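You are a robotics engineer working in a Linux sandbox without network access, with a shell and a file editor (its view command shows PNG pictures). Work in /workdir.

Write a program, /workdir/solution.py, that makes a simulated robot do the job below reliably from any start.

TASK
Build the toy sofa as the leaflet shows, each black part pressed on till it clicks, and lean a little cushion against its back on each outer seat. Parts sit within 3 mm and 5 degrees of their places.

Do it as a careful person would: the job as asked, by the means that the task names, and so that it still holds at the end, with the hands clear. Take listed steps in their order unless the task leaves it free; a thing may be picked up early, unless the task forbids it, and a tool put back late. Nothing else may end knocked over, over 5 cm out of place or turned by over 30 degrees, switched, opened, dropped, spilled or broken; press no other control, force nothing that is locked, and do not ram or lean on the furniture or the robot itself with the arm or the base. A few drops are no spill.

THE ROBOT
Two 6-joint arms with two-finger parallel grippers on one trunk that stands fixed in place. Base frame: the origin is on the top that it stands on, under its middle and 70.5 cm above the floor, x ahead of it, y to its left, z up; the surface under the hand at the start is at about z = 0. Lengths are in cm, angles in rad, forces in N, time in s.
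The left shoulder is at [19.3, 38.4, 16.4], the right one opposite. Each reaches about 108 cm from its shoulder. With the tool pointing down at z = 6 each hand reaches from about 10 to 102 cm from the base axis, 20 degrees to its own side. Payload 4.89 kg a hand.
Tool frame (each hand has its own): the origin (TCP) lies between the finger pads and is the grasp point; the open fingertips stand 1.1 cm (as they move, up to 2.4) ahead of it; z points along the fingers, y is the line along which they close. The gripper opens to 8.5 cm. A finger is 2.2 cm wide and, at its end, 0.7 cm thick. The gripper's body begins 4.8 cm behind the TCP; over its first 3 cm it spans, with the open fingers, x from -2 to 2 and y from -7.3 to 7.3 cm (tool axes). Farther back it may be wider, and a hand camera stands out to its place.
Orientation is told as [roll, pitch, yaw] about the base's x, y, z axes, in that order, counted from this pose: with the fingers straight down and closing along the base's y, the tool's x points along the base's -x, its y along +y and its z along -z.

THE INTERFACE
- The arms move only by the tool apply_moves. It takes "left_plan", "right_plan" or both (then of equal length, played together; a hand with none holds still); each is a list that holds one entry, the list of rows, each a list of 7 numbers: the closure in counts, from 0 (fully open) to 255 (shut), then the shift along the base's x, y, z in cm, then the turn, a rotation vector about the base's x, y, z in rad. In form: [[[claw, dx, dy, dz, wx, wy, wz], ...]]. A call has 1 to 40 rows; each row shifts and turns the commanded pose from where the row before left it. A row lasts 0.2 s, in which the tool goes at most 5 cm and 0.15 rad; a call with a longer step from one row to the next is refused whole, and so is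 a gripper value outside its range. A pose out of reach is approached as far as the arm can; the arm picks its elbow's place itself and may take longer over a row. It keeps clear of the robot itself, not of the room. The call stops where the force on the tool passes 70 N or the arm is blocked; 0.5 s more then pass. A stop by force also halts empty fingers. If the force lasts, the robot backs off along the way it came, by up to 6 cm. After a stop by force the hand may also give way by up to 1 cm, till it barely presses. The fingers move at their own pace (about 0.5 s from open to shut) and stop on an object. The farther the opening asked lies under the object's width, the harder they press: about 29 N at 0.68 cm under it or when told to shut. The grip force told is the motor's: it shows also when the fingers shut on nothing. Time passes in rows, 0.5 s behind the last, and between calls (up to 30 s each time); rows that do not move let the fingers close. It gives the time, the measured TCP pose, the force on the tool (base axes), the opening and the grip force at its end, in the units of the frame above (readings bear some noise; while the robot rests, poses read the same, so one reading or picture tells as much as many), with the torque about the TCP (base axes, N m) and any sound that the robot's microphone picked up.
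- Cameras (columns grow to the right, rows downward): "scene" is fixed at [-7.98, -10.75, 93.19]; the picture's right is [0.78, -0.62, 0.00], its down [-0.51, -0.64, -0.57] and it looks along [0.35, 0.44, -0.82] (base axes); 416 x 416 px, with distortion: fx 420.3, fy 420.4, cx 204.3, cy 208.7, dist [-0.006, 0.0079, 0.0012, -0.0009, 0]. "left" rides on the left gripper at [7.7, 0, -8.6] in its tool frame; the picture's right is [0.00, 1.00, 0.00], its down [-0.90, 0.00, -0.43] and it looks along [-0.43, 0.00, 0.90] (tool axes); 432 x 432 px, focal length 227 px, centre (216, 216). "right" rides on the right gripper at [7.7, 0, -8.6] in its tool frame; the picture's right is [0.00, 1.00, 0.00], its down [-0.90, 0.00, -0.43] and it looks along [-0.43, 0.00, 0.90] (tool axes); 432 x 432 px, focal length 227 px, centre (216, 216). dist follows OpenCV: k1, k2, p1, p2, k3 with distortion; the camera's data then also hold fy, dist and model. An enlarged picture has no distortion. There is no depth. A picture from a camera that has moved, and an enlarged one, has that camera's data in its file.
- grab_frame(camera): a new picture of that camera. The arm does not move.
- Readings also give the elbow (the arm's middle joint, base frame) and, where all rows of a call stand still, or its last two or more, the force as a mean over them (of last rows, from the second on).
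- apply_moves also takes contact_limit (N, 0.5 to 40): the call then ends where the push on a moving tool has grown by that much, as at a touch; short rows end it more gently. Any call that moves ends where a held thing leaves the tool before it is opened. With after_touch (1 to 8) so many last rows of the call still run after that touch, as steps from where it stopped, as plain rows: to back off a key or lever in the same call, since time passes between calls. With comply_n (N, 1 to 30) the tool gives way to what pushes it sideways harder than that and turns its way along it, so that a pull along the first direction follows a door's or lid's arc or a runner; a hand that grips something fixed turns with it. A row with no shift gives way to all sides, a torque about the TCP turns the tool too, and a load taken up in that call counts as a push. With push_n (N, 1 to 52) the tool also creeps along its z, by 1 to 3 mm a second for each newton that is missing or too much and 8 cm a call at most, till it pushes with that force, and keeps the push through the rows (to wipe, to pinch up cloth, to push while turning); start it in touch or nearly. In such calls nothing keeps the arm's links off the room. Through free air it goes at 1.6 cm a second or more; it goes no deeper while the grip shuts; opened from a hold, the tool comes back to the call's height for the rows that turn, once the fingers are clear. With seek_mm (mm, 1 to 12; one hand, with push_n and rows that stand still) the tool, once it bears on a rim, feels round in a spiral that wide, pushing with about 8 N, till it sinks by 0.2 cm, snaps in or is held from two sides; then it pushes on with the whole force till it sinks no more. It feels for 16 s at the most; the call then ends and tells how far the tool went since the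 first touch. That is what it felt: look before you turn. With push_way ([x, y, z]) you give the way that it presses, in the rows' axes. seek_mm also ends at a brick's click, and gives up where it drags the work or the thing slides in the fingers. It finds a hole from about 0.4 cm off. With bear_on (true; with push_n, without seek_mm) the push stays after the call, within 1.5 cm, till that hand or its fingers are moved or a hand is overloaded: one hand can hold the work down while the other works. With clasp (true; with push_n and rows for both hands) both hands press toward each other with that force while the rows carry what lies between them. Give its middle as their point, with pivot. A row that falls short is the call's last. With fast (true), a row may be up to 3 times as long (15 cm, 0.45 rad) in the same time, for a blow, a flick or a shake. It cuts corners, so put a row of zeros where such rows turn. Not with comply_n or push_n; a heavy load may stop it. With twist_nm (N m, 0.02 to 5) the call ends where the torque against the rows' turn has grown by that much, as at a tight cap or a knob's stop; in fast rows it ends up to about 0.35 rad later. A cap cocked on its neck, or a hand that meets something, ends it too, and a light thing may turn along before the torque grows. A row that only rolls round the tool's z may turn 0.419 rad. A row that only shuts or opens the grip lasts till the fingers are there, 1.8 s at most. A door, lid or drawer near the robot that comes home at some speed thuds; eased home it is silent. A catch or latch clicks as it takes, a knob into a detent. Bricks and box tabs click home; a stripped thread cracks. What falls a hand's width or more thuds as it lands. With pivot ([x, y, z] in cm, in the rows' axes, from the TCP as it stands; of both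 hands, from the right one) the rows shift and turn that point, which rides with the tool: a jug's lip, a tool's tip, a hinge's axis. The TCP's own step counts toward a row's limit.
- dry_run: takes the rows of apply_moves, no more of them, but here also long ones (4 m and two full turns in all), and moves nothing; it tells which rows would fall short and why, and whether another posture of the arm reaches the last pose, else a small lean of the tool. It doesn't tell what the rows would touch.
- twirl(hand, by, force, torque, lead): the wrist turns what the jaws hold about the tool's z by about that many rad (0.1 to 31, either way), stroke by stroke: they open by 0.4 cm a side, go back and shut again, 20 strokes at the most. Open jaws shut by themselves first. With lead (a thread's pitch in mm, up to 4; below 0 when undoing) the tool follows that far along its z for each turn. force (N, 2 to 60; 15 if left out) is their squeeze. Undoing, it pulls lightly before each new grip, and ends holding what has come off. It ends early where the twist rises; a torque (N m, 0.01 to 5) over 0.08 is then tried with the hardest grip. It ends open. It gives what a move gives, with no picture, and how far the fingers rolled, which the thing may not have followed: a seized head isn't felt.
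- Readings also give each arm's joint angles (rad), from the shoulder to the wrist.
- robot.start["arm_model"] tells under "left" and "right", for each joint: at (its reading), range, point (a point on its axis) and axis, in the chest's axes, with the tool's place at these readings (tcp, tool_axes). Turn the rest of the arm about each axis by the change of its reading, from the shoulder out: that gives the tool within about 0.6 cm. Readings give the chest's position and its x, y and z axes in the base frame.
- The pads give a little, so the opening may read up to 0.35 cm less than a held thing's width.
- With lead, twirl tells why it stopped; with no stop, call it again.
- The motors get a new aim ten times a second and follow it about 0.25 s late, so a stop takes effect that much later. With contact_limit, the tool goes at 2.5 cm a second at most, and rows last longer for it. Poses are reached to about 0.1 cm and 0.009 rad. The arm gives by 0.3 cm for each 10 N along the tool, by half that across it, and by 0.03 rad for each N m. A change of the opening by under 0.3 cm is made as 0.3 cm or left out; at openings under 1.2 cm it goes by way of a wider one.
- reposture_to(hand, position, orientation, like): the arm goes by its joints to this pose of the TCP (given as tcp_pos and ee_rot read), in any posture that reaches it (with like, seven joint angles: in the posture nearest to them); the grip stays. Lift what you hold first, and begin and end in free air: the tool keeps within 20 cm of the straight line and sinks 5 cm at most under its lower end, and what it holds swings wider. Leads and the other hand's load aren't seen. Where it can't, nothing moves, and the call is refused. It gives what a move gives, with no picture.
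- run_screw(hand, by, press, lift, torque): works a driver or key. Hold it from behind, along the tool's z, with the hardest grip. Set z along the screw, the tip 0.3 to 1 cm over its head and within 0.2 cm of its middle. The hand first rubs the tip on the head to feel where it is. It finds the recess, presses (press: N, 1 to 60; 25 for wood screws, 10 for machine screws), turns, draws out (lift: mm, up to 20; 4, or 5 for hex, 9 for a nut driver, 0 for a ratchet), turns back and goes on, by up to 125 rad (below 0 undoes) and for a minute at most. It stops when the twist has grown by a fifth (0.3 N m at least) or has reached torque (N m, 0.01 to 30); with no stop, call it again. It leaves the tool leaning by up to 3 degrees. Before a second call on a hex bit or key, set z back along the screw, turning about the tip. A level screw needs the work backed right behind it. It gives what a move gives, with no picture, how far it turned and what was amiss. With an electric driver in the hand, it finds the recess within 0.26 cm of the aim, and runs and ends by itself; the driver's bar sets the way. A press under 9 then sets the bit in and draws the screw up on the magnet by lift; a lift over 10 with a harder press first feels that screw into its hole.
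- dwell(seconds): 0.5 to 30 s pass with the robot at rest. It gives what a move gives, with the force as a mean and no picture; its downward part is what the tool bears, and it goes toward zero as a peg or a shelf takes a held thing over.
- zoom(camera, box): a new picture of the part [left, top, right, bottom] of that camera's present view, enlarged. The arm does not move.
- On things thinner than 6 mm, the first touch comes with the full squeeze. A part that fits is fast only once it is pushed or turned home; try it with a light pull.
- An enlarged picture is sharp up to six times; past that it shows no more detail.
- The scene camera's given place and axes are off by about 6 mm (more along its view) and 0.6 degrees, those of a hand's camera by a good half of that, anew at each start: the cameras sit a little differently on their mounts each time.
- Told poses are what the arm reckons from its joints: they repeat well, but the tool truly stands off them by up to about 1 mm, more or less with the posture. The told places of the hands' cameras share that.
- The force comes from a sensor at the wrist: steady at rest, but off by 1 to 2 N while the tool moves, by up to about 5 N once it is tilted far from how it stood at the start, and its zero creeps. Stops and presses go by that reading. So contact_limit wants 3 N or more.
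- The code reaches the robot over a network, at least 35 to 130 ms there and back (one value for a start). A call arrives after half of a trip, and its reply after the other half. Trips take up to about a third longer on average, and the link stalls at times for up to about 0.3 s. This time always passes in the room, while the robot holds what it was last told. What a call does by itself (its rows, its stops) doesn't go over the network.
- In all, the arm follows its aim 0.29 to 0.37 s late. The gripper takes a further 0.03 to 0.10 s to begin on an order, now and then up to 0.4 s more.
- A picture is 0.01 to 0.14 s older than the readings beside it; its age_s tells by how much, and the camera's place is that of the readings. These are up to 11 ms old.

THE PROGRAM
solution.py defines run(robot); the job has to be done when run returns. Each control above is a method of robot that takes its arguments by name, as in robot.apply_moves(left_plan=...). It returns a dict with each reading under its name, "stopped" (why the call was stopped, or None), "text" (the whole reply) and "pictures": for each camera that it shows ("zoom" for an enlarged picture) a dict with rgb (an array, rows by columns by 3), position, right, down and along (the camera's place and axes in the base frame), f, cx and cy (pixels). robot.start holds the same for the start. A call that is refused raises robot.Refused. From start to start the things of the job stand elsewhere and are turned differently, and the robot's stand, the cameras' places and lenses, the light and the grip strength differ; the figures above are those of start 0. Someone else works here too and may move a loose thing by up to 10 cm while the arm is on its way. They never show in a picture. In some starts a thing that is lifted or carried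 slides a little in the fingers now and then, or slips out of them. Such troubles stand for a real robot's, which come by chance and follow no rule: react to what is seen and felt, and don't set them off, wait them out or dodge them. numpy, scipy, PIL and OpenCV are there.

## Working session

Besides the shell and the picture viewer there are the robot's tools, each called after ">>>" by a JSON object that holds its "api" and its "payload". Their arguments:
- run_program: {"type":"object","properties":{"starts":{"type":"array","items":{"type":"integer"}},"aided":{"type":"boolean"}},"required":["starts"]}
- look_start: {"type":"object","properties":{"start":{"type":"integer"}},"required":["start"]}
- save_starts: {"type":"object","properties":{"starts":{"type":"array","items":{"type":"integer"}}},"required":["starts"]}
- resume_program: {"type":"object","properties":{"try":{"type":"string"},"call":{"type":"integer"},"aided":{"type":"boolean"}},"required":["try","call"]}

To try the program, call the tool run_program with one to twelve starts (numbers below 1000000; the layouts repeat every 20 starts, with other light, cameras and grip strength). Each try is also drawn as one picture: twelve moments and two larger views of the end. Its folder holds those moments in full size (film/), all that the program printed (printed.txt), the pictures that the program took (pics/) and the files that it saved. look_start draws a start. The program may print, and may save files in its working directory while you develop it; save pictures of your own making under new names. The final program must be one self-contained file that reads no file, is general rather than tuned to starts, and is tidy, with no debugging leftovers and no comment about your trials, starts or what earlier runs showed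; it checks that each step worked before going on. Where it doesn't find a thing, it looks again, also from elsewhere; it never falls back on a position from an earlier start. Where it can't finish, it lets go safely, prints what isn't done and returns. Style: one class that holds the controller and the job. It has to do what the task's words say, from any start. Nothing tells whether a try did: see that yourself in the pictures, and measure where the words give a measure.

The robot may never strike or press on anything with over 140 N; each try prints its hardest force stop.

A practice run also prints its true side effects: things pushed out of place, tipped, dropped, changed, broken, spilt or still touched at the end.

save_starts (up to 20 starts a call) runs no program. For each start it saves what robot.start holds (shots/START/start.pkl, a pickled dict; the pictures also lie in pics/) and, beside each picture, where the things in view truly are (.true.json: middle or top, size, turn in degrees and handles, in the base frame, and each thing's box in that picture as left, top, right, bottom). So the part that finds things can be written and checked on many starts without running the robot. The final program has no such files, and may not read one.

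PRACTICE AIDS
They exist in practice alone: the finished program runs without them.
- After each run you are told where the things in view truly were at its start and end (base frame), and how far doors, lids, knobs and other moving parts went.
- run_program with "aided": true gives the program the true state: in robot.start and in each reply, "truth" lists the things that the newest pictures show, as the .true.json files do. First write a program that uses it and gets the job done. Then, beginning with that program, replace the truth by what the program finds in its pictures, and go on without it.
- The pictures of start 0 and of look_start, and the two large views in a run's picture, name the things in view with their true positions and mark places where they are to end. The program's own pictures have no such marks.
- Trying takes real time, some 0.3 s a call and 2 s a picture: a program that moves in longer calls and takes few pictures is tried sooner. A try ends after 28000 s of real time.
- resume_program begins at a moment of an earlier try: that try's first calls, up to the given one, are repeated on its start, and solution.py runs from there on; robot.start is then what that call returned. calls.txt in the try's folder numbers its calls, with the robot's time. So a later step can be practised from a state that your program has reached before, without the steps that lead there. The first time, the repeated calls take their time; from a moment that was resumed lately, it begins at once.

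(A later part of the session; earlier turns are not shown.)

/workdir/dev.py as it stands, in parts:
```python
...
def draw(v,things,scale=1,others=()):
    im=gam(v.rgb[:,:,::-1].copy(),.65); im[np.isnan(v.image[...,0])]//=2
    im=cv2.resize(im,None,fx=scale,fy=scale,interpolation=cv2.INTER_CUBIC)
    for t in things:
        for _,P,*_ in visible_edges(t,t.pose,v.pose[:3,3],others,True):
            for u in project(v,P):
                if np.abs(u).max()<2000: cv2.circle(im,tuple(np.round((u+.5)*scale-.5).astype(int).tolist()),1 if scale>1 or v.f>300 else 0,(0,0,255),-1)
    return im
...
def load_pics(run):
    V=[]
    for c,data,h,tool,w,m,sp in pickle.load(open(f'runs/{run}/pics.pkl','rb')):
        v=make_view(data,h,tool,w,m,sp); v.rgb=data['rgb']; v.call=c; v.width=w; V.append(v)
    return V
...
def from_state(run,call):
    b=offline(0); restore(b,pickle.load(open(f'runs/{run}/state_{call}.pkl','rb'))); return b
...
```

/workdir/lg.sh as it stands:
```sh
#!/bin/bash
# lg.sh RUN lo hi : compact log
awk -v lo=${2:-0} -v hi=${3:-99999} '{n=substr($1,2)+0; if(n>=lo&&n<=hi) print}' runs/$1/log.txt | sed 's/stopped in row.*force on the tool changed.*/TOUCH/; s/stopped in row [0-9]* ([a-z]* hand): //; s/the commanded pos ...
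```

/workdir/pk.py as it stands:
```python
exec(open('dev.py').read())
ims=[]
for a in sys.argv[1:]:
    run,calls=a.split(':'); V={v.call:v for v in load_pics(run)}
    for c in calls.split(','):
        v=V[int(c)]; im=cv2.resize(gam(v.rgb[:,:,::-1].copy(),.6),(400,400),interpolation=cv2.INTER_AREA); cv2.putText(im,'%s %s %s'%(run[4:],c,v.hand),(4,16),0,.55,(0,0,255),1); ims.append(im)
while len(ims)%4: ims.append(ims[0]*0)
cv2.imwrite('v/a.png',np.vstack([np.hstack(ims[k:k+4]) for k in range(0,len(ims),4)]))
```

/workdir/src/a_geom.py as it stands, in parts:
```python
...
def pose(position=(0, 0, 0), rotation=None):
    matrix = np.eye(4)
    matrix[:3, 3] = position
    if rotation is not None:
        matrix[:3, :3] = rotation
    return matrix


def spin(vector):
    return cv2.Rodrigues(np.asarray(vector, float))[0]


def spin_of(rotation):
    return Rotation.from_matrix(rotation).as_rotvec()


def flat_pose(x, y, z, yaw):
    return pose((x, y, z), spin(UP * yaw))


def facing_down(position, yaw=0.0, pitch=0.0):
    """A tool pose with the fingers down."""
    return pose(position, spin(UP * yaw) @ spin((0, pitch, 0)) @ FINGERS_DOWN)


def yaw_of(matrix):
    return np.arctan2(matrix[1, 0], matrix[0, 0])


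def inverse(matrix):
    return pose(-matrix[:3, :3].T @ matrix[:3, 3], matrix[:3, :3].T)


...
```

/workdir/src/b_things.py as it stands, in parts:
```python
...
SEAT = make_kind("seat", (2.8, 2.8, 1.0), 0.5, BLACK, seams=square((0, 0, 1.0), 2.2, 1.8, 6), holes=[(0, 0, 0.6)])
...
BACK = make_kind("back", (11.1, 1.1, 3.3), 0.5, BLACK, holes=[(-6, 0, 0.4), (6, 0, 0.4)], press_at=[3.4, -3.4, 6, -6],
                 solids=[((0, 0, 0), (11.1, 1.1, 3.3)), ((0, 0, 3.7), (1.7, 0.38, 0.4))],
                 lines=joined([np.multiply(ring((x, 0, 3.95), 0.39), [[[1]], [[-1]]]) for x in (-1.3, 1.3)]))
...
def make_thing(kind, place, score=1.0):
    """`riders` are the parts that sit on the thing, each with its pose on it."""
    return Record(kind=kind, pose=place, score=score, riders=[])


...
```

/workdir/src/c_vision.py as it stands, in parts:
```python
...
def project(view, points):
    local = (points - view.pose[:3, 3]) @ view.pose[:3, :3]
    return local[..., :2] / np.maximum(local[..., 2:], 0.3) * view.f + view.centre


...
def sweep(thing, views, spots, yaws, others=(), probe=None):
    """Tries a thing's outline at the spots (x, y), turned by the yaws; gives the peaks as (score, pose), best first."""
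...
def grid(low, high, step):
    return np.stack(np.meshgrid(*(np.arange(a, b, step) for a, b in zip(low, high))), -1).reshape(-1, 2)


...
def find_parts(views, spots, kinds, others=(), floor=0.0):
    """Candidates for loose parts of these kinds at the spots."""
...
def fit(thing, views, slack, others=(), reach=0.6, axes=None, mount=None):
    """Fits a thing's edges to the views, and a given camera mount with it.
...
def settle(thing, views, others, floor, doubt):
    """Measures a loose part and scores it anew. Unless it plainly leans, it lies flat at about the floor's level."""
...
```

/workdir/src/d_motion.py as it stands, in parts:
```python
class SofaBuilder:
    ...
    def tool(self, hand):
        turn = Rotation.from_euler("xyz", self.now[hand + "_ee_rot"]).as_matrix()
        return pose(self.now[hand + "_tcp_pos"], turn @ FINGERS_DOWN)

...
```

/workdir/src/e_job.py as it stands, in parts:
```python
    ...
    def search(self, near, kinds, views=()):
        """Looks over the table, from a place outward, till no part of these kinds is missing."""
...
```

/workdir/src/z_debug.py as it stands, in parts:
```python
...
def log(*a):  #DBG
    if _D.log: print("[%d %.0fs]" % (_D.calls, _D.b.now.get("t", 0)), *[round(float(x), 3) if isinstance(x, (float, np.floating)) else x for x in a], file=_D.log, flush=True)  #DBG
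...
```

View /workdir/v/a.png

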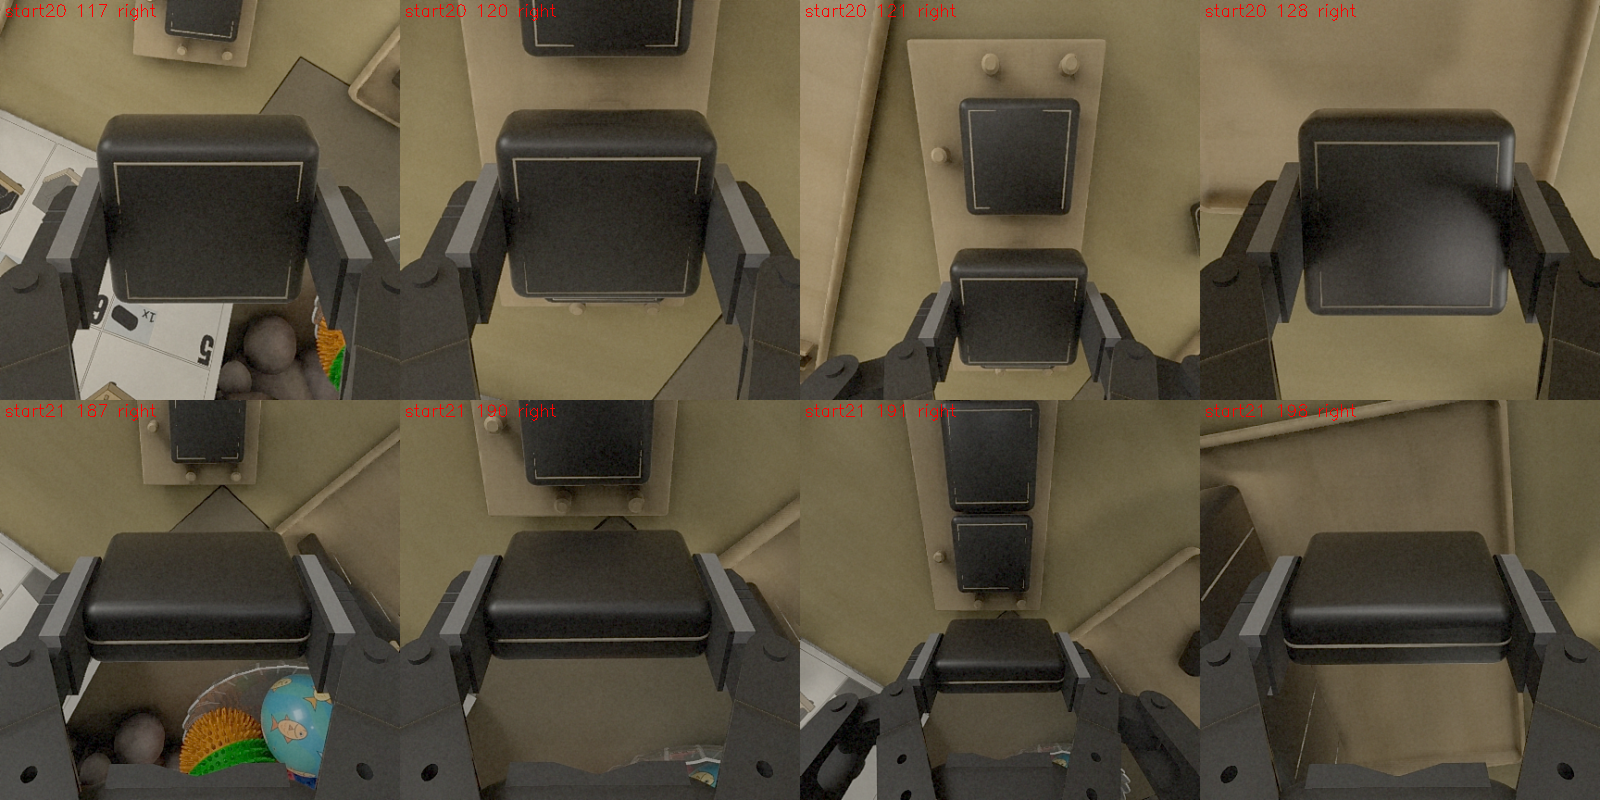

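```bash
cd /workdir && cat > t24.py <<'EOF'
import re,glob,sys,collections
rows=[]
for f in sorted(sum([glob.glob(f'runs/{p}_*/log.txt') for p in sys.argv[1:]],[])):
    step=None; L=open(f).read().splitlines()
    for i,l in enumerate(L):
        if '=====' in l: step=l.split('===== ')[1]
        if ' plan ' in l: plan=l
        if ' lowered ' in l and 'check frame' in L[i-1]+L[i-2] and 'cushion' not in step:
            z=float(re.search(r'\[\s*\S+\s+\S+\s+(\S+?)\s*\]',l.split('lowered')[1]).group(1))
            seek=[x for x in L[i+1:i+3] if ' seek ' in x]
            ih=[x for x in L[i-4:i] if 'in hand' in x][-1]
            rows.append((f[5:-8],step,z,seek[0].split('seek')[1].split("['")[0] if seek else '',plan.split()[3],plan.split('width ')[1].split()[0],plan.split('tilts ')[1].split()[1],ih.split('in hand')[1]))
c=collections.Counter(); n=collections.Counter()
for r in rows:
    k=r[1].split()[-1]; n[k]+=1; c[k]+=r[2]>.6
    if r[2]>.6: print(*r)
print(c,n)
EOF
python3 t24.py 020 021 025
```

```text
020_start11 left arm 0.88  [-0.   -0.04 -0.09]  left 6.6 0.0  22.4 0.99 1.0 [-0.02 -0.    0.06] 0.104 6.59
020_start11 right arm 1.0  [ 0.11  0.06 -0.03]  right 6.6 0.524  28.0 0.68 0.71 [-0.02 -0.   -0.05] 0.091 6.59
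020_start11 back 0.72  [ 0.11 -0.02 -0.28]  right 2.2 0.0  35.4 0.92 0.89 [ 0.04 -0.03  0.24] 0.314 2.2
020_start12 left seat 0.91  [-0.01 -0.01 -0.02]  right 5.6 0.0  40.8 0.99 1.0 [-0.08  0.03 -0.04] 0.13 5.6
020_start12 middle seat 0.87  [-0.04 -0.   -0.02]  right 5.6 0.0  33.4 0.75 0.66 [ 0.06  0.09 -0.  ] 0.27 5.6
020_start12 left arm 1.53  [-0.06 -0.02  0.6 ]  right 6.6 0.524  52.0 0.88 0.88 [ 0.09  0.03 -0.07] 0.37 6.61
020_start12 right arm 1.26  [ 0.11 -0.06  0.12]  right 6.6 0.785  48.0 0.96 1.0 [0.15 0.01 0.14] 0.319 6.61
020_start12 head roll 0.87  [-0.06  0.05  0.01]  left 2.2 0.262  3.0 0.15 0.2 [ 0.05 -0.01  0.15] 0.047 2.2
020_start13 left seat 0.76  [ 0.02 -0.02 -0.13]  right 5.6 0.0  48.4 0.84 1.0 [-0.06  0.08  0.24] 1.021 5.6
020_start13 middle seat 0.85  [-0.1   0.   -0.03]  left 5.6 0.0  33.0 1.0 1.0 [-0.03 -0.01 -0.03] 0.12 5.6
020_start13 right arm 1.04  [-0.    0.04  0.01]  right 6.6 0.524  40.0 0.85 0.87 [-0.    0.06 -0.09] 0.188 6.6
020_start13 head roll 0.68  [-0.01 -0.01 -0.02]  right 2.2 0.0  1.0 0.05 0.05 [0.   0.03 0.03] 0.032 2.2
020_start4 middle seat 0.82  [ 0.01 -0.   -0.02]  left 5.6 0.0  35.4 0.97 1.0 [-0.02  0.02  0.02] 0.044 5.6
020_start4 right arm 0.97  [-0.07  0.02  0.  ]  right 2.2 0.0  21.0 0.88 0.87 [-0.01 -0.03 -0.02] 0.085 2.2
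020_start4 back 1.11  [-0.15  0.05 -0.05]  right 2.2 0.0  29.4 0.8 0.8 [-0.01  0.03 -0.02] 0.089 2.2
020_start4 head roll 0.73  [-0.09 -0.05 -0.02]  right 2.2 0.0  1.0 0.05 0.05 [0. 0. 0.] 0.0 2.2
020_start7 middle seat 1.11  [ 0.06 -0.47 -0.23]  right 5.6 0.0  20.6 0.88 0.92 [-0.06 -0.05 -0.06] 0.069 5.59
020_start7 left arm 1.2  [-0.02  0.04  0.14]  left 2.2 0.0  18.2 0.82 0.81 [0.02 0.08 0.29] 0.174 2.19
020_start8 back 0.8  [-0.49  0.31 -0.31]  right 2.2 0.0  31.6 0.94 0.87 [0.04 0.04 0.15] 0.142 2.2
021_start14 left seat 0.88  [-0.01 -0.07 -0.04]  left 5.6 0.0  26.6 1.0 1.0 [0.02 0.03 0.01] 0.187 5.59
021_start14 middle seat 0.84  [-0.01  0.04 -0.04]  left 5.6 0.0  23.4 1.0 1.0 [-0.    0.   -0.01] 0.183 5.59
021_start15 left seat 0.79  [ 0.09  0.06 -0.09]  left 5.6 0.0  30.2 0.93 0.94 [ 0.01 -0.04 -0.02] 0.154 5.59
021_start15 right seat 0.78  [-0.   -0.06 -0.16]  left 5.6 0.0  32.8 0.96 0.99 [ 0.02 -0.03  0.03] 0.088 5.59
021_start15 middle seat 0.89  [-0.04  0.1  -0.15]  left 5.6 0.0  33.4 0.98 0.99 [ 0.    0.01 -0.02] 0.159 5.59
021_start15 left arm 1.17  [ 0.03  0.09 -0.25]  right 6.6 0.524  40.0 1.0 1.0 [ 0.01 -0.03 -0.13] 0.274 6.6
021_start15 right arm 0.89  [-0.    0.08 -0.34]  right 2.2 0.0  22.4 0.9 0.93 [0.04 0.08 0.08] 0.179 2.21
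021_start15 back 0.9  [-0.04  0.03 -0.16]  right 2.2 0.0  35.8 0.83 0.8 [ 0.01 -0.02  0.05] 0.143 2.21
021_start15 head roll 0.82  [ 0.19  0.07 -0.25]  right 2.2 0.0  1.6 0.01 0.12 [0. 0. 0.] 0.0 2.21
021_start16 right seat 0.8  [-0.05 -0.01 -0.1 ]  right 5.6 0.0  31.6 0.12 0.95 [-0.02 -0.03  0.8 ] 0.11 5.61
021_start16 middle seat 0.82  [ 0.03 -0.05 -0.09]  left 5.6 0.0  33.4 1.0 1.0 [0.07 0.01 0.02] 0.199 5.61
021_start16 right arm 1.25  [-0.2   0.09  0.07]  right 6.6 0.524  48.0 0.71 0.9 [ 0.09  0.   -0.25] 1.026 6.6
021_start16 head roll 0.72  [ 0.16 -0.02 -0.19]  right 2.2 0.0  0.0 0.0 0.0 [0. 0. 0.] 0.0 2.2
021_start17 left seat 0.85  [-0.06  0.05 -0.04]  right 5.6 0.0  39.6 0.94 0.98 [-0.04 -0.01 -0.01] 0.065 5.6
021_start17 left arm 0.83  [ 0.02  0.03 -0.13]  left 6.6 0.785  32.0 0.94 0.97 [ 0.   -0.03  0.06] 0.059 6.59
021_start17 right arm 0.82  [ 0.   -0.   -0.12]  left 2.2 0.262  35.0 1.0 1.0 [-0.01 -0.04  0.08] 0.141 2.2
021_start17 back 0.88  [-0.01 -0.06 -0.12]  left 2.2 0.0  29.6 0.83 0.83 [0.03 0.03 0.08] 0.214 2.2
021_start18 right seat 1.06  [-0.13  0.06  0.03]  right 5.6 0.0  48.4 0.79 0.84 [-0.02 -0.    0.12] 0.108 5.61
021_start18 left arm 0.94  [ 0.09  0.03 -0.03]  right 6.6 0.524  30.0 0.97 0.77 [0.09 0.02 0.1 ] 0.204 6.6
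021_start18 back 0.91  [ 0.01 -0.06 -0.1 ]  right 2.2 0.0  30.0 0.83 0.83 [0.03 0.04 0.09] 0.147 2.21
021_start18 head roll 0.8  [-0.04 -0.08  0.08]  right 2.2 0.0  3.2 0.06 0.1 [0. 0. 0.] 0.0 2.21
021_start19 right seat 0.78  [ 0.06 -0.11 -0.32]  left 5.6 0.0  48.6 1.0 1.0 [-0.16  0.05  0.39] 1.693 5.6
021_start19 middle seat 0.87  [-0.11 -0.01 -0.11]  left 5.6 0.0  34.4 1.0 1.0 [ 0.   -0.01  0.  ] 0.107 5.6
021_start19 left arm 1.16  [-0.12 -0.2  -0.04]  right 6.6 1.047  37.2 0.97 0.97 [ 0.15 -0.01  0.02] 0.06 6.59
021_start19 right arm 1.01  [-0.19 -0.1  -0.04]  left 6.6 0.524  19.0 0.8 0.95 [-0.07 -0.   -0.01] 0.11 6.59
021_start19 back 1.0  [ 0.09 -0.2  -0.13]  right 2.2 0.0  31.8 0.86 0.83 [0.03 0.04 0.07] 0.277 2.2
025_start20 right seat 0.82  [-0.04  0.02 -0.08]  right 5.6 0.0  41.4 0.97 0.99 [-0.   -0.07 -0.  ] 0.144 5.6
025_start20 middle seat 1.08  [-0.05  0.57  0.93]  right 5.6 0.0  30.6 0.91 0.93 [-0.1   0.03 -0.13] 0.053 5.6
025_start20 middle seat 0.74  [ 0.01  0.01 -0.06]  right 5.6 0.0  34.6 1.0 1.0 [0.01 0.04 0.  ] 0.188 5.6
025_start20 back 0.83  [-0.2  -0.59 -0.12]  left 2.2 0.0  31.2 0.84 0.87 [0.01 0.02 0.05] 0.102 2.2
025_start20 head roll 0.69  [-0.05 -0.05  0.  ]  left 2.2 0.262  3.0 0.15 0.15 [ 0.   -0.02  0.02] 0.042 2.2
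025_start21 right seat 0.88  [ 0.01 -0.09 -0.12]  left 5.6 0.0  34.6 0.99 0.98 [ 0.   -0.01 -0.03] 0.07 5.63
025_start21 left arm 1.02  [-0.07  0.02 -0.1 ]  right 6.6 0.785  48.0 1.0 1.0 [-0.19  0.    0.  ] 0.112 6.59
025_start21 right arm 0.97  [-0.22 -0.51  0.94]  right 6.6 0.0  38.4 0.94 0.98 [-0.02 -0.01  0.01] 0.105 6.59
025_start21 right arm 1.01  [-0.34  0.11 -0.16]  right 2.2 0.0  23.6 0.86 0.91 [ 0.01 -0.05  0.03] 0.1 2.21
025_start21 back 1.02  [ 0.2   0.13 -0.17]  right 2.2 0.0  31.4 0.84 0.84 [ 0.01 -0.06  0.  ] 0.297 2.21
025_start21 head roll 0.76  [-0.24 -0.18 -0.05]  right 2.2 0.0  1.0 0.05 0.05 [0. 0. 0.] 0.0 2.21
025_start22 left arm 0.95  [ 0.12  0.12 -0.24]  right 6.6 0.524  48.0 0.92 0.64 [0.11 0.01 0.1 ] 0.026 6.59
025_start22 right arm 1.08  [-0.01  0.06  0.01]  right 6.6 0.524  50.0 0.92 0.9 [ 0.03  0.   -0.13] 0.385 6.59
025_start22 back 1.0  [-0.05  0.11 -0.06]  right 2.2 0.0  29.8 0.9 0.87 [-0.01  0.   -0.  ] 0.043 2.2
025_start23 right seat 0.86  [-0.01  0.11 -0.08]  left 5.6 0.0  50.6 1.0 1.0 [-0.03 -0.01 -0.01] 0.097 5.6
025_start23 left arm 0.8  [ 0.01 -0.02 -0.11]  left 6.6 0.785  43.0 1.0 1.0 [0.07 0.03 0.07] 0.249 6.61
025_start23 right arm 0.87  [ 0.13 -0.   -0.16]  right 6.6 0.785  43.0 1.0 1.0 [-0.12  0.02  0.05] 0.085 6.61
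025_start23 back 0.91  [-0.02 -0.03 -0.1 ]  right 2.2 0.0  30.8 0.61 0.76 [ 0.03 -0.04  0.09] 0.179 2.2
025_start23 head roll 0.82  [ 0.   -0.07  0.01]  right 2.2 0.0  1.0 0.05 0.05 [0. 0. 0.] 0.0 2.2
025_start25 right seat 0.73  [ 0.03 -0.02 -0.07]  right 5.6 0.0  46.4 0.98 0.97 [-0.02 -0.05  0.05] 0.1 5.59
025_start25 middle seat 1.1  [0.01 0.14 0.15]  left 5.6 0.0  31.4 0.7 0.81 [ 0.06 -0.01  0.29] 0.103 5.59
025_start26 right arm 0.86  [-0.04  0.01 -0.1 ]  left 6.6 0.0  21.2 0.98 0.99 [ 0.04 -0.    0.11] 0.033 6.59
025_start26 back 0.92  [ 0.13 -0.15 -0.05]  right 2.2 0.0  31.4 0.81 0.84 [-0.01  0.09  0.03] 0.541 2.19
025_start26 head roll 0.7  [ 0.06 -0.03 -0.02]  right 2.2 0.0  3.0 0.15 0.15 [0.   0.   0.01] 0.058 2.19
025_start29 left seat 0.83  [-0.09  0.03 -0.04]  left 5.6 0.0  43.4 1.0 1.0 [-0.02  0.02  0.02] 0.083 5.61
025_start29 right seat 0.79  [-0.03  0.05 -0.03]  left 5.6 0.0  47.4 1.0 0.99 [ 0.01 -0.02  0.03] 0.157 5.61
025_start29 middle seat 1.68  [0.31 0.37 1.64]  left 5.6 0.262  34.8 0.6 0.57 [-0.05 -0.02 -0.09] 0.117 5.65
025_start29 left arm 0.95  [-0.15  0.02 -0.09]  right 6.6 0.524  51.0 0.63 0.63 [ 0.06 -0.    0.1 ] 0.144 6.59
025_start29 right arm 0.98  [-0.02  0.01 -0.06]  left 6.6 0.785  39.0 1.0 1.0 [0.11 0.01 0.06] 0.249 6.59
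025_start29 back 2.53  right 2.2 0.0  29.4 0.29 0.32 [ 0.   -0.08  0.02] 0.309 2.21
025_start29 back 0.93  [ 0.08 -0.17 -0.07]  right 2.2 0.0  28.6 0.74 0.75 [ 0.01 -0.07  0.02] 0.332 2.21
025_start29 head roll 0.69  [-0.03 -0.08  0.02]  right 2.2 0.0  0.0 0.0 0.0 [0. 0. 0.] 0.0 2.21
025_start30 middle seat 0.87  [-0.11  0.08 -0.04]  left 5.6 0.0  33.4 0.94 0.97 [-0.   -0.03  0.  ] 0.171 5.6
025_start30 back 1.12  [-0.17  0.12  0.  ]  right 2.2 0.0  25.0 0.96 0.81 [-0.02 -0.02 -0.04] 0.174 2.2
025_start30 head roll 0.79  [ 0.13  0.2  -0.05]  right 2.2 0.0  4.0 0.15 0.2 [0. 0. 0.] 0.0 2.2
025_start37 right seat 0.77  [ 0.02  0.01 -0.06]  right 5.6 0.262  69.0 1.0 1.0 [0.08 0.05 0.09] 0.136 5.6
025_start37 right arm 0.84  [ 0.04 -0.05 -0.15]  left 2.2 0.262  35.0 1.0 1.0 [0.   0.12 0.13] 0.258 2.2
025_start37 back 0.8  [-0.08  0.03 -0.17]  left 2.2 0.0  31.6 0.84 0.84 [0.02 0.02 0.41] 0.153 2.2
025_start37 head roll 0.71  [-0.09  0.18  0.52]  left 2.2 0.0  3.2 0.11 0.11 [0. 0. 0.] 0.0 2.2
Counter({'seat': 29, 'arm': 26, 'back': 16, 'roll': 13}) Counter({'seat': 65, 'arm': 43, 'back': 22, 'roll': 21})
```

```bash
cd /workdir && ./lg.sh 025_start29 306 335 170; sed -n 315,322p runs/025_start29/calls.txt; python3 pk.py 025_start29:306,314,317,318,324,113,121,149
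```

```text
[306 553s] hover 96.2 0.769 [ 0.06 0.02 -0.01] 0.094
[309 559s] gripped 2.21 40.8 [0.7, -0.1, 0.6] [ 0.02 -0.03 -0.02]
[313 564s] check frame 311.2 0.85 [ 0.25 -0.01 -0.01] 0.087
[314 564s] in hand 44.4 0.61 0.61 [ 0. -0.08 0.02] 0.309 2.21
[317 567s] in hand 29.4 0.29 0.32 [ 0. -0.08 0.02] 0.309 2.21
[318 567s] check frame 132.0 0.98 [-0.12 -0.01 -0. ] 0.24
[320 570s] lowered [ 0.05 -0.04 2.53] [0.2, -1.9, 2.0] TOUCH
[320 570s] MISHAP the back does not go onto its pegs 
[324 575s] in hand 44.6 0.28 0.34 [ 0. -0.08 0.02] 0.309 2.21
[326 578s] lowered [0.01 0.03 1.76] [0.9, -0.6, -0.5] TOUCH
[329 583s] ===== back
[329 583s] search for ['back'] [35. 33.35 2. ]
[332 585s] stock [35. 33.35] ba2(34.6,34.7,3.8)0.91 cu2(47.0,-11.4,2.8)0.94 cu2(47.5,-18.8,2.8)0.89 he2(25.1,33.2,1.7)0.88
315 564.6 s dry_run
316 566.9 s apply_moves
317 566.9 s zoom
318 567.0 s zoom
319 568.5 s apply_moves
320 569.8 s apply_moves
321 571.6 s apply_moves
322 572.0 s dry_run
```

View /workdir/v/a.png

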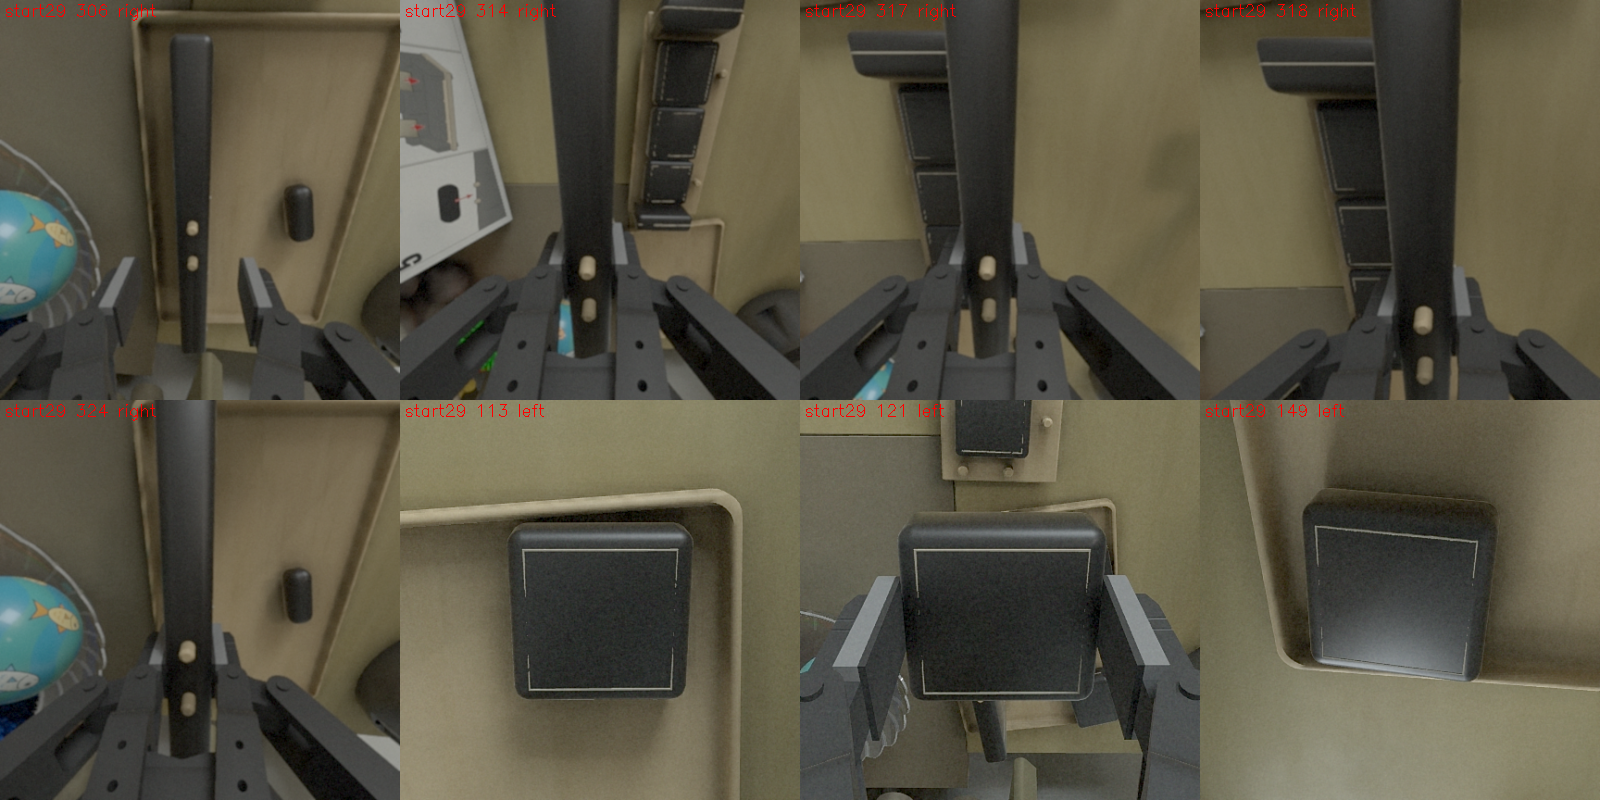

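```bash
cd /workdir && ./lg.sh 025_start29 98 175 210 | grep -v 'check frame'; ls runs/025_start29/state_*|tr '\n' ' '
```

```text
[99 195s] ===== middle seat
[104 200s] stock [ 23.67 -20.66] ba2(34.0,34.4,3.8)0.87 he2(25.2,33.1,1.7)0.95 cu2(47.0,-11.4,2.8)0.94 cu2(47.5,-18.8,2.8)0.89 ar0(25.2,26.0,1.6)0.81 ar0(22.0,42.2,1.6)0.76 se2(23.6,-21.2,1.5)0.62
[110 214s] propped 0.71 0.79 [ 23.62 -21.09 1.83] 21.559
[110 214s] inspected seat [ 23.62 -21.09 1.83] top [0.01 0.37 0.93] x [-1. 0. 0.01] proof 1.128 score 0.621
[112 219s] plan left cost 2.768 width 5.6 grasp [0. 0.44 1.63] [ 0. -0.26 -0.97] tilts 0.115 0.262 to [32.46 5.86 3.4 ]
[113 219s] hover 67.6 0.639 [ 0.02 0.27 -0. ] 0.43
[116 225s] gripped 5.65 38.5 [-0.1, 0.2, 1.2] [-0.06 -0.02 0.1 ]
[121 230s] in hand 30.8 0.69 0.64 [-0.03 -0.02 0.01] 0.071 5.65
[124 233s] in hand 34.8 0.6 0.57 [-0.05 -0.02 -0.09] 0.117 5.65
[127 236s] lowered [-0.01 -0.08 1.68] [0.8, -1.0, 1.4] TOUCH
[128 253s] seek [0.31 0.37 1.64] [' [0.35, 0.44, -0.03]']
[128 253s] MISHAP the seat does not go onto its pegs 
[132 260s] in hand 37.6 0.69 0.57 [ 0.02 -0.03 0.02] 0.048 5.61
[134 264s] lowered [-0.02 0.05 0. ] [-0.3, -1.0, 1.0] TOUCH
[137 270s] ===== middle seat
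[140 272s] stock [ 23.64 -20.83] ba2(34.0,34.4,3.8)0.87 he2(25.2,33.1,1.7)0.95 cu2(47.0,-11.4,2.8)0.94 cu2(47.5,-18.8,2.8)0.89 ar0(25.2,26.0,1.6)0.81 ar0(22.0,42.2,1.6)0.76 se2(23.6,-21.1,1.5)0.68
[146 288s] propped 0.73 0.84 [ 23.55 -20.99 1.58] 13.301
[146 288s] inspected seat [ 23.55 -20.99 1.58] top [ 0.18 -0.15 0.97] x [-0.98 -0.02 0.18] proof 1.002 score 0.68
[148 294s] plan left cost 5.009 width 5.6 grasp [ 0. -0.49 1.82] [ 0. 0.26 -0.97] tilts 0.209 0.262 to [32.53 5.82 3.4 ]
[149 294s] hover 70.8 0.506 [-0.02 0.09 -0. ] 0.058
[151 297s] MISHAP the fingers touched something before they were round the seat 
[152 300s] ===== middle seat
[155 302s] stock [ 23.55 -20.99] ba2(34.0,34.4,3.8)0.87 se2(29.5,-17.7,1.5)0.98 he2(25.2,33.1,1.7)0.95 cu2(47.0,-11.4,2.8)0.94 cu2(47.5,-18.8,2.8)0.89 ar0(25.2,26.0,1.6)0.81 ar0(22.0,42.2,1.6)0.76
[156 302s] dry right [ 28.55 -33.79 55.4 ] right hand would fall short: row 4 (row 4: the arm would meet the other arm; short by 1.5 cm and 0.07 rad; no clear posture reaches the last pose from
[159 305s] stock [ 29.53 -17.72] ba2(34.0,34.4,3.8)0.87 se2(29.6,-17.7,1.5)0.98 he2(25.2,33.1,1.7)0.95 cu2(47.0,-11.4,2.8)0.94 cu2(47.5,-18.8,2.8)0.89 ar0(25.2,26.0,1.6)0.81 ar0(22.0,42.2,1.6)0.76
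[167 316s] propped 0.96 0.95 [ 29.57 -17.75 1.49] 0.206
[167 316s] inspected seat [ 29.57 -17.75 1.49] top [ 0. -0. 1.] x [ 1. -0.09 -0. ] proof 2.032 score 0.982
[169 319s] plan left cost 1.87 width 5.6 grasp [0. 0. 1.26] [ 0. -0. -1.] tilts 0.0 0.0 to [32.53 5.82 3.4 ]
[170 319s] hover 92.0 0.967 [-0.01 -0.05 -0.01] 0.286
[173 325s] gripped 5.61 40.2 [0.5, 0.4, 1.0] [-0.1 -0.07 -0.04]
runs/025_start29/state_137.pkl runs/025_start29/state_152.pkl runs/025_start29/state_187.pkl runs/025_start29/state_213.pkl runs/025_start29/state_244.pkl runs/025_start29/state_269.pkl runs/025_start29/state_297.pkl runs/025_start29/state_329.pkl runs/025_start29/state_365.pkl runs/025_start29/state_394.pkl runs/025_start29/state_424.pkl runs/025_start29/state_51.pkl runs/025_start29/state_74.pkl runs/025_start29/state_99.pkl 
```

```bash
cd /workdir && cat > t25.py <<'EOF'
exec(open('dev.py').read())
b=from_state('025_start29',99); V=[v for v in load_pics('025_start29') if 100<=v.call<=113]
T=make_thing(SEAT,flat_pose(23.6,-20.6,1.5,np.radians(179)))
ims=[]
for v in V:
    im=draw(v,[T],2); at=T.pose[:3,3]; u=project(v,at)*2; r=5.5*v.f/np.linalg.norm(v.pose[:3,3]-at)*2
    M=np.array([[200/r,0,200-u[0]*200/r],[0,200/r,200-u[1]*200/r]]); ims.append(cv2.warpAffine(im,M,(400,400),flags=cv2.INTER_CUBIC))
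    r=fit(T,[v],(0.5, 0.5, 0.03, 1e-3, 1e-3, 0.1),(),reach=0.4); print(v.call,r.share,r.pose[:3,3],sweep(T,[v],T.pose[None,:2,3],[0.0])[:1])
cv2.imwrite('v/a.png',np.hstack(ims))
v=V[0]; spots=grid((20,-24),(27,-17),.3)
for t in find_parts([v],spots,[SEAT]): 
    print(round(t.score,2),t.pose[:3,3],np.degrees(yaw_of(t.pose)),end=' -> '); settle(t,[v],[],.5,.03); print(round(t.score,2),t.pose[:3,3])
EOF
python3 t25.py
```

```text
104 0.7078651685393258 [ 23.63 -20.67   1.5 ] [(0.8058327112879072, array([[ -1.  ,  -0.02,   0.  ,  23.6 ],
       [  0.02,  -1.  ,   0.  , -20.6 ],
       [  0.  ,   0.  ,   1.  ,   1.5 ],
       [  0.  ,   0.  ,   0.  ,   1.  ]]))]
107 0.7362924281984333 [ 23.67 -20.64   1.5 ] [(0.6807200254967612, array([[ -1.  ,  -0.02,   0.  ,  23.6 ],
       [  0.02,  -1.  ,   0.  , -20.6 ],
       [  0.  ,   0.  ,   1.  ,   1.5 ],
       [  0.  ,   0.  ,   0.  ,   1.  ]]))]
110 0.8733850129198965 [ 23.63 -20.62   1.5 ] [(0.7647515498612024, array([[ -1.  ,  -0.02,   0.  ,  23.6 ],
       [  0.02,  -1.  ,   0.  , -20.6 ],
       [  0.  ,   0.  ,   1.  ,   1.5 ],
       [  0.  ,   0.  ,   0.  ,   1.  ]]))]
113 0.989010989010989 [ 23.61 -20.71   1.5 ] [(0.6750056348741055, array([[ -1.  ,  -0.02,   0.  ,  23.6 ],
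       [  0.02,  -1.  ,   0.  , -20.6 ],
       [  0.  ,   0.  ,   1.  ,   1.5 ],
       [  0.  ,   0.  ,   0.  ,   1.  ]]))]
0.72 [ 23.6  -20.7    1.25] 0.0 -> 0.62 [ 23.58 -21.11   1.5 ]
0.28 [ 23.6  -18.     1.25] 0.0 -> 0.39 [ 23.67 -17.91   1.5 ]
0.48 [ 22.1  -21.     3.05] 0.0 -> 0.55 [ 22.18 -21.04   3.3 ]
0.38 [ 25.1  -20.4    3.05] 0.0 -> 0.48 [ 24.85 -21.05   3.3 ]
```

View /workdir/v/a.png

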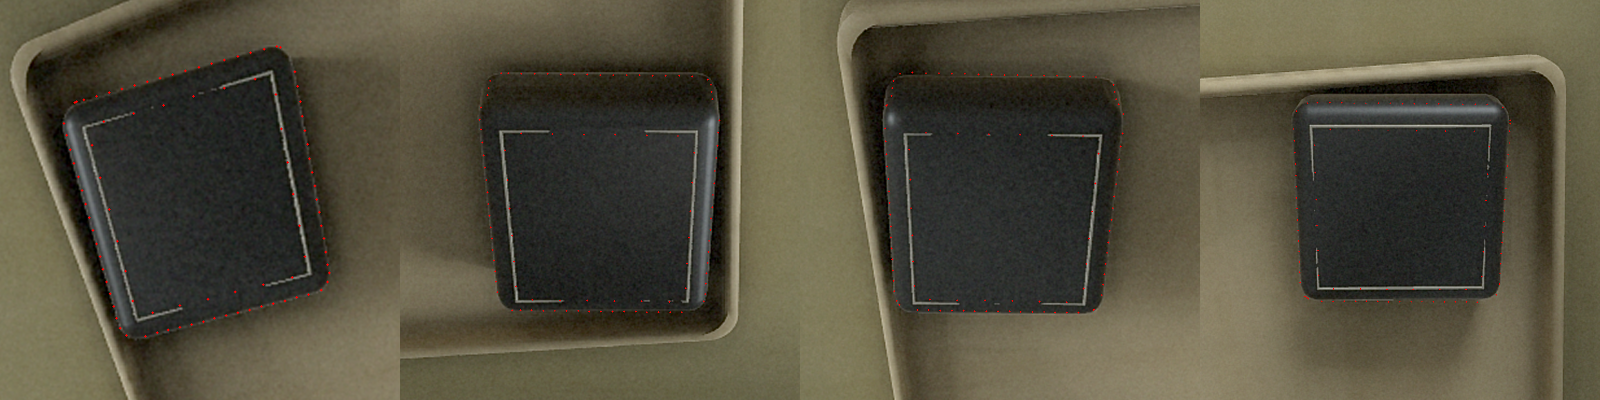

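```bash
cd /workdir && cat > t26.py <<'EOF'
exec(open('dev.py').read())
V={v.call:v for v in load_pics('025_start29')}
ims=[]
def nominal(v,z=2.07): return v.tool@inverse(facing_down((0,0,z)))
for c in (314,317,324):
    v=V[c]; P=nominal(v); T=make_thing(BACK,P); ims.append(cv2.resize(draw(v,[T],2),(530,530),interpolation=cv2.INTER_AREA))
    axes=v.tool[:3,:3]; R=[]
    for dz,pitch in itertools.product((0,.5,1,1.5,2),(0,.1,-.1,.2,-.2)):
        Q=pose(P[:3,3]+dz*axes[:,2],spin(axes[:,1]*pitch)@P[:3,:3]); r=fit(make_thing(BACK,Q),[v],(.3,.08,.5,.01,.06,.01),(),.6,axes)
        R.append((round(r.share,2),((r.pose-P)[:3,3]@axes).round(2),(spin_of(r.pose[:3,:3]@P[:3,:3].T)@axes).round(3)))
    print(c,sorted(R,key=lambda e:-e[0])[:4])
cv2.imwrite('v/a.png',np.hstack(ims))
EOF
python3 t26.py
```

```text
314 [(0.82, array([ 0.13, -0.11, -0.15]), array([-0.01, -0.09, -0.01])), (0.81, array([ 0.15, -0.12,  0.46]), array([-0.01,  0.01, -0.01])), (0.76, array([-0.01, -0.1 , -0.02]), array([-0.01, -0.02, -0.01])), (0.75, array([ 0.05, -0.12,  0.7 ]), array([-0.01,  0.03, -0.01]))]
317 [(0.86, array([ 0.06, -0.12,  0.52]), array([-0.01,  0.  , -0.01])), (0.85, array([-0.01, -0.12,  0.65]), array([-0.01,  0.02, -0.01])), (0.79, array([ 0.01, -0.12,  0.32]), array([-0.01, -0.04, -0.01])), (0.76, array([ 0.05, -0.1 , -0.16]), array([-0.  , -0.09, -0.01]))]
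324 [(0.88, array([-0.02, -0.12,  0.52]), array([-0.01, -0.17, -0.  ])), (0.83, array([ 0.05, -0.11,  0.59]), array([-0.01, -0.13, -0.  ])), (0.83, array([ 0.04, -0.11,  0.27]), array([-0.01, -0.19, -0.  ])), (0.81, array([-0.04, -0.1 , -0.05]), array([-0.01, -0.21, -0.  ]))]
```

View /workdir/v/a.png

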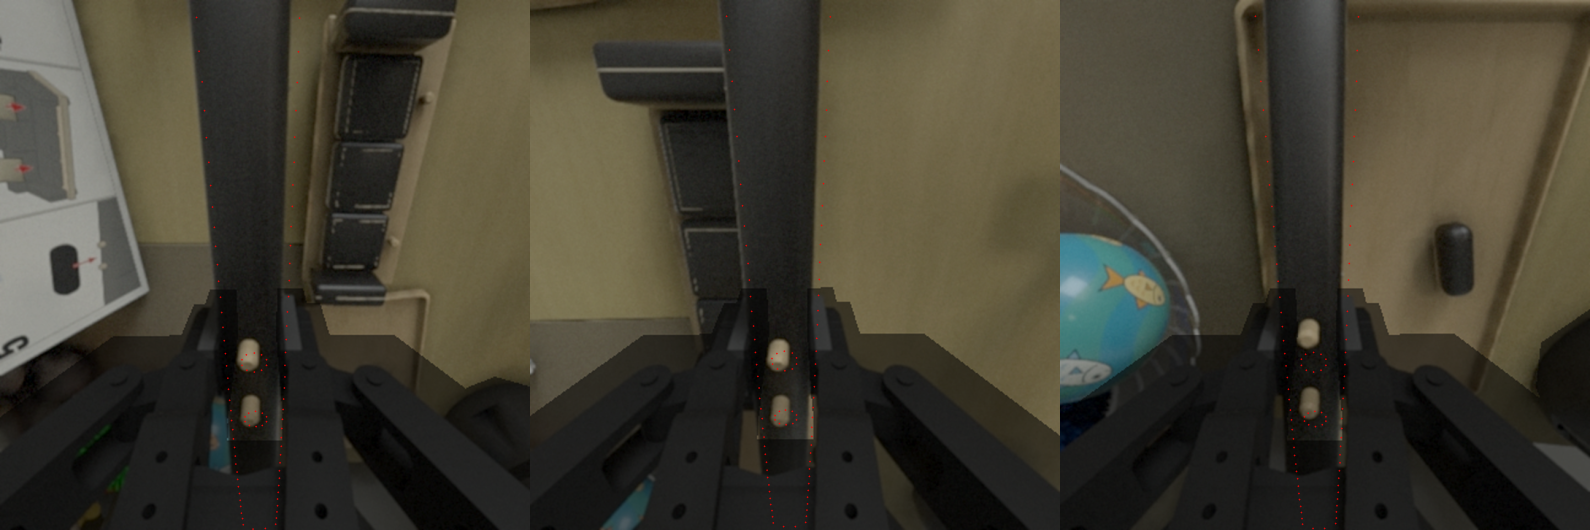

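```bash
cd /workdir && ./lg.sh 025_start22 64 75 200 | head -5; ./lg.sh 025_start23 112 122 240 | head -5; ./lg.sh 025_start20 148 158 200 | head -5; grep -h propped runs/02[0-5]_*/log.txt | awk '{print $4,$5,$NF}' | sort -k3 -n | tail -32 | tr '\n' ';'; grep -c propped runs/02[0-5]_*/log.txt | grep -v ':0' | tr '\n' ' '
```

```text
[64 152s] MISHAP the fingers touched something before they were round the seat 
[65 154s] ===== left seat
[68 156s] stock [ 19.11 -20.99] ba2(28.4,28.9,3.8)0.90 se2(18.5,-23.9,1.5)0.96 cu2(42.5,-18.6,2.8)0.98 cu2(42.5,-25.9,2.8)0.92 he2(22.9,28.0,1.7)0.92 se2(27.9,-18.5,1.5)0.86 se2(35.8,-23.6,1.5)0.86 ar
[71 158s] stock [ 18.52 -23.93] ba2(28.4,28.9,3.8)0.90 se2(18.5,-23.9,1.5)0.99 cu2(42.5,-18.6,2.8)0.98 cu2(42.5,-25.9,2.8)0.92 he2(22.9,28.0,1.7)0.92 se2(27.9,-18.5,1.5)0.86 se2(35.8,-23.6,1.5)0.86 ar
[112 241s] MISHAP the fingers touched something before they were round the seat 
[113 244s] ===== middle seat
[116 246s] stock [ 20.61 -24.97] ba2(29.0,31.0,3.8)0.89 cu2(43.4,-17.9,2.8)0.99 he2(21.3,26.6,1.7)0.97 cu2(43.3,-25.4,2.8)0.96 ar0(16.0,10.1,1.6)0.74 ar0(4.8,12.7,1.6)0.73 se2(26.4,-24.0,1.5)0.61
[117 246s] dry right [ 28.55 -33.79 55.4 ] right hand would fall short: row 3, 4 (row 3: the arm would meet the other arm; short by 0.9 cm and 0.035 rad; no clear posture reaches the last pose 
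[120 248s] stock [ 26.44 -23.99] ba2(29.0,31.0,3.8)0.89 cu2(43.4,-17.9,2.8)0.99 se2(27.1,-24.0,1.5)0.97 he2(21.3,26.6,1.7)0.97 cu2(43.3,-25.4,2.8)0.96 ar0(16.0,10.1,1.6)0.74 ar0(4.8,12.7,1.6)0.73
[148 296s] gripped 4.6 0.1 [-0.3, 0.2, 2.3] [ 0.01 0.01 -0.05]
[148 296s] MISHAP the fingers did not close on the seat as planned 
[149 299s] ===== middle seat
[152 301s] stock [23.41 11.54] ba2(33.0,62.5,3.8)0.86 cu2(47.6,16.4,2.8)0.90 he2(23.7,57.6,1.7)0.91 cu2(47.6,9.0,2.8)0.89 ar0(22.6,44.7,1.6)0.86 ar0(6.7,75.1,1.6)0.83
[152 301s] search for ['seat'] [23. 12.78 2. ]
1.0 0.99 0.415;0.98 0.98 0.454;0.88 0.9 0.456;0.99 0.99 0.519;0.92 0.93 0.522;0.97 0.97 0.541;0.95 0.95 0.604;0.92 0.92 0.62;0.93 0.95 0.637;0.9 0.9 0.693;0.88 0.97 0.702;0.94 0.93 0.736;0.97 0.96 0.81;0.87 0.88 0.916;0.93 0.91 1.022;0.93 0.93 1.031;0.96 0.97 1.105;0.97 0.96 1.19;0.69 0.73 1.32;0.97 0.89 1.43;0.98 0.96 1.546;0.69 0.82 1.904;0.96 0.96 2.256;0.64 0.82 2.57;0.83 0.87 2.742;0.92 0.91 3.607;0.59 0.81 5.92;0.73 0.84 13.301;0.63 0.97 13.791;0.62 0.88 17.252;0.33 0.41 19.806;0.71 0.79 21.559;runs/020_start11/log.txt:2 runs/020_start12/log.txt:1 runs/020_start13/log.txt:2 runs/020_start4/log.txt:1 runs/020_start7/log.txt:1 runs/020_start8/log.txt:1 runs/021_start14/log.txt:2 runs/021_start16/log.txt:1 runs/021_start17/log.txt:9 runs/021_start18/log.txt:2 runs/021_start19/log.txt:1 runs/024_start16/log.txt:6 runs/025_start20/log.txt:2 runs/025_start21/log.txt:1 runs/025_start22/log.txt:3 runs/025_start23/log.txt:2 runs/025_start25/log.txt:1 runs/025_start26/log.txt:1 runs/025_start29/log.txt:6 
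```

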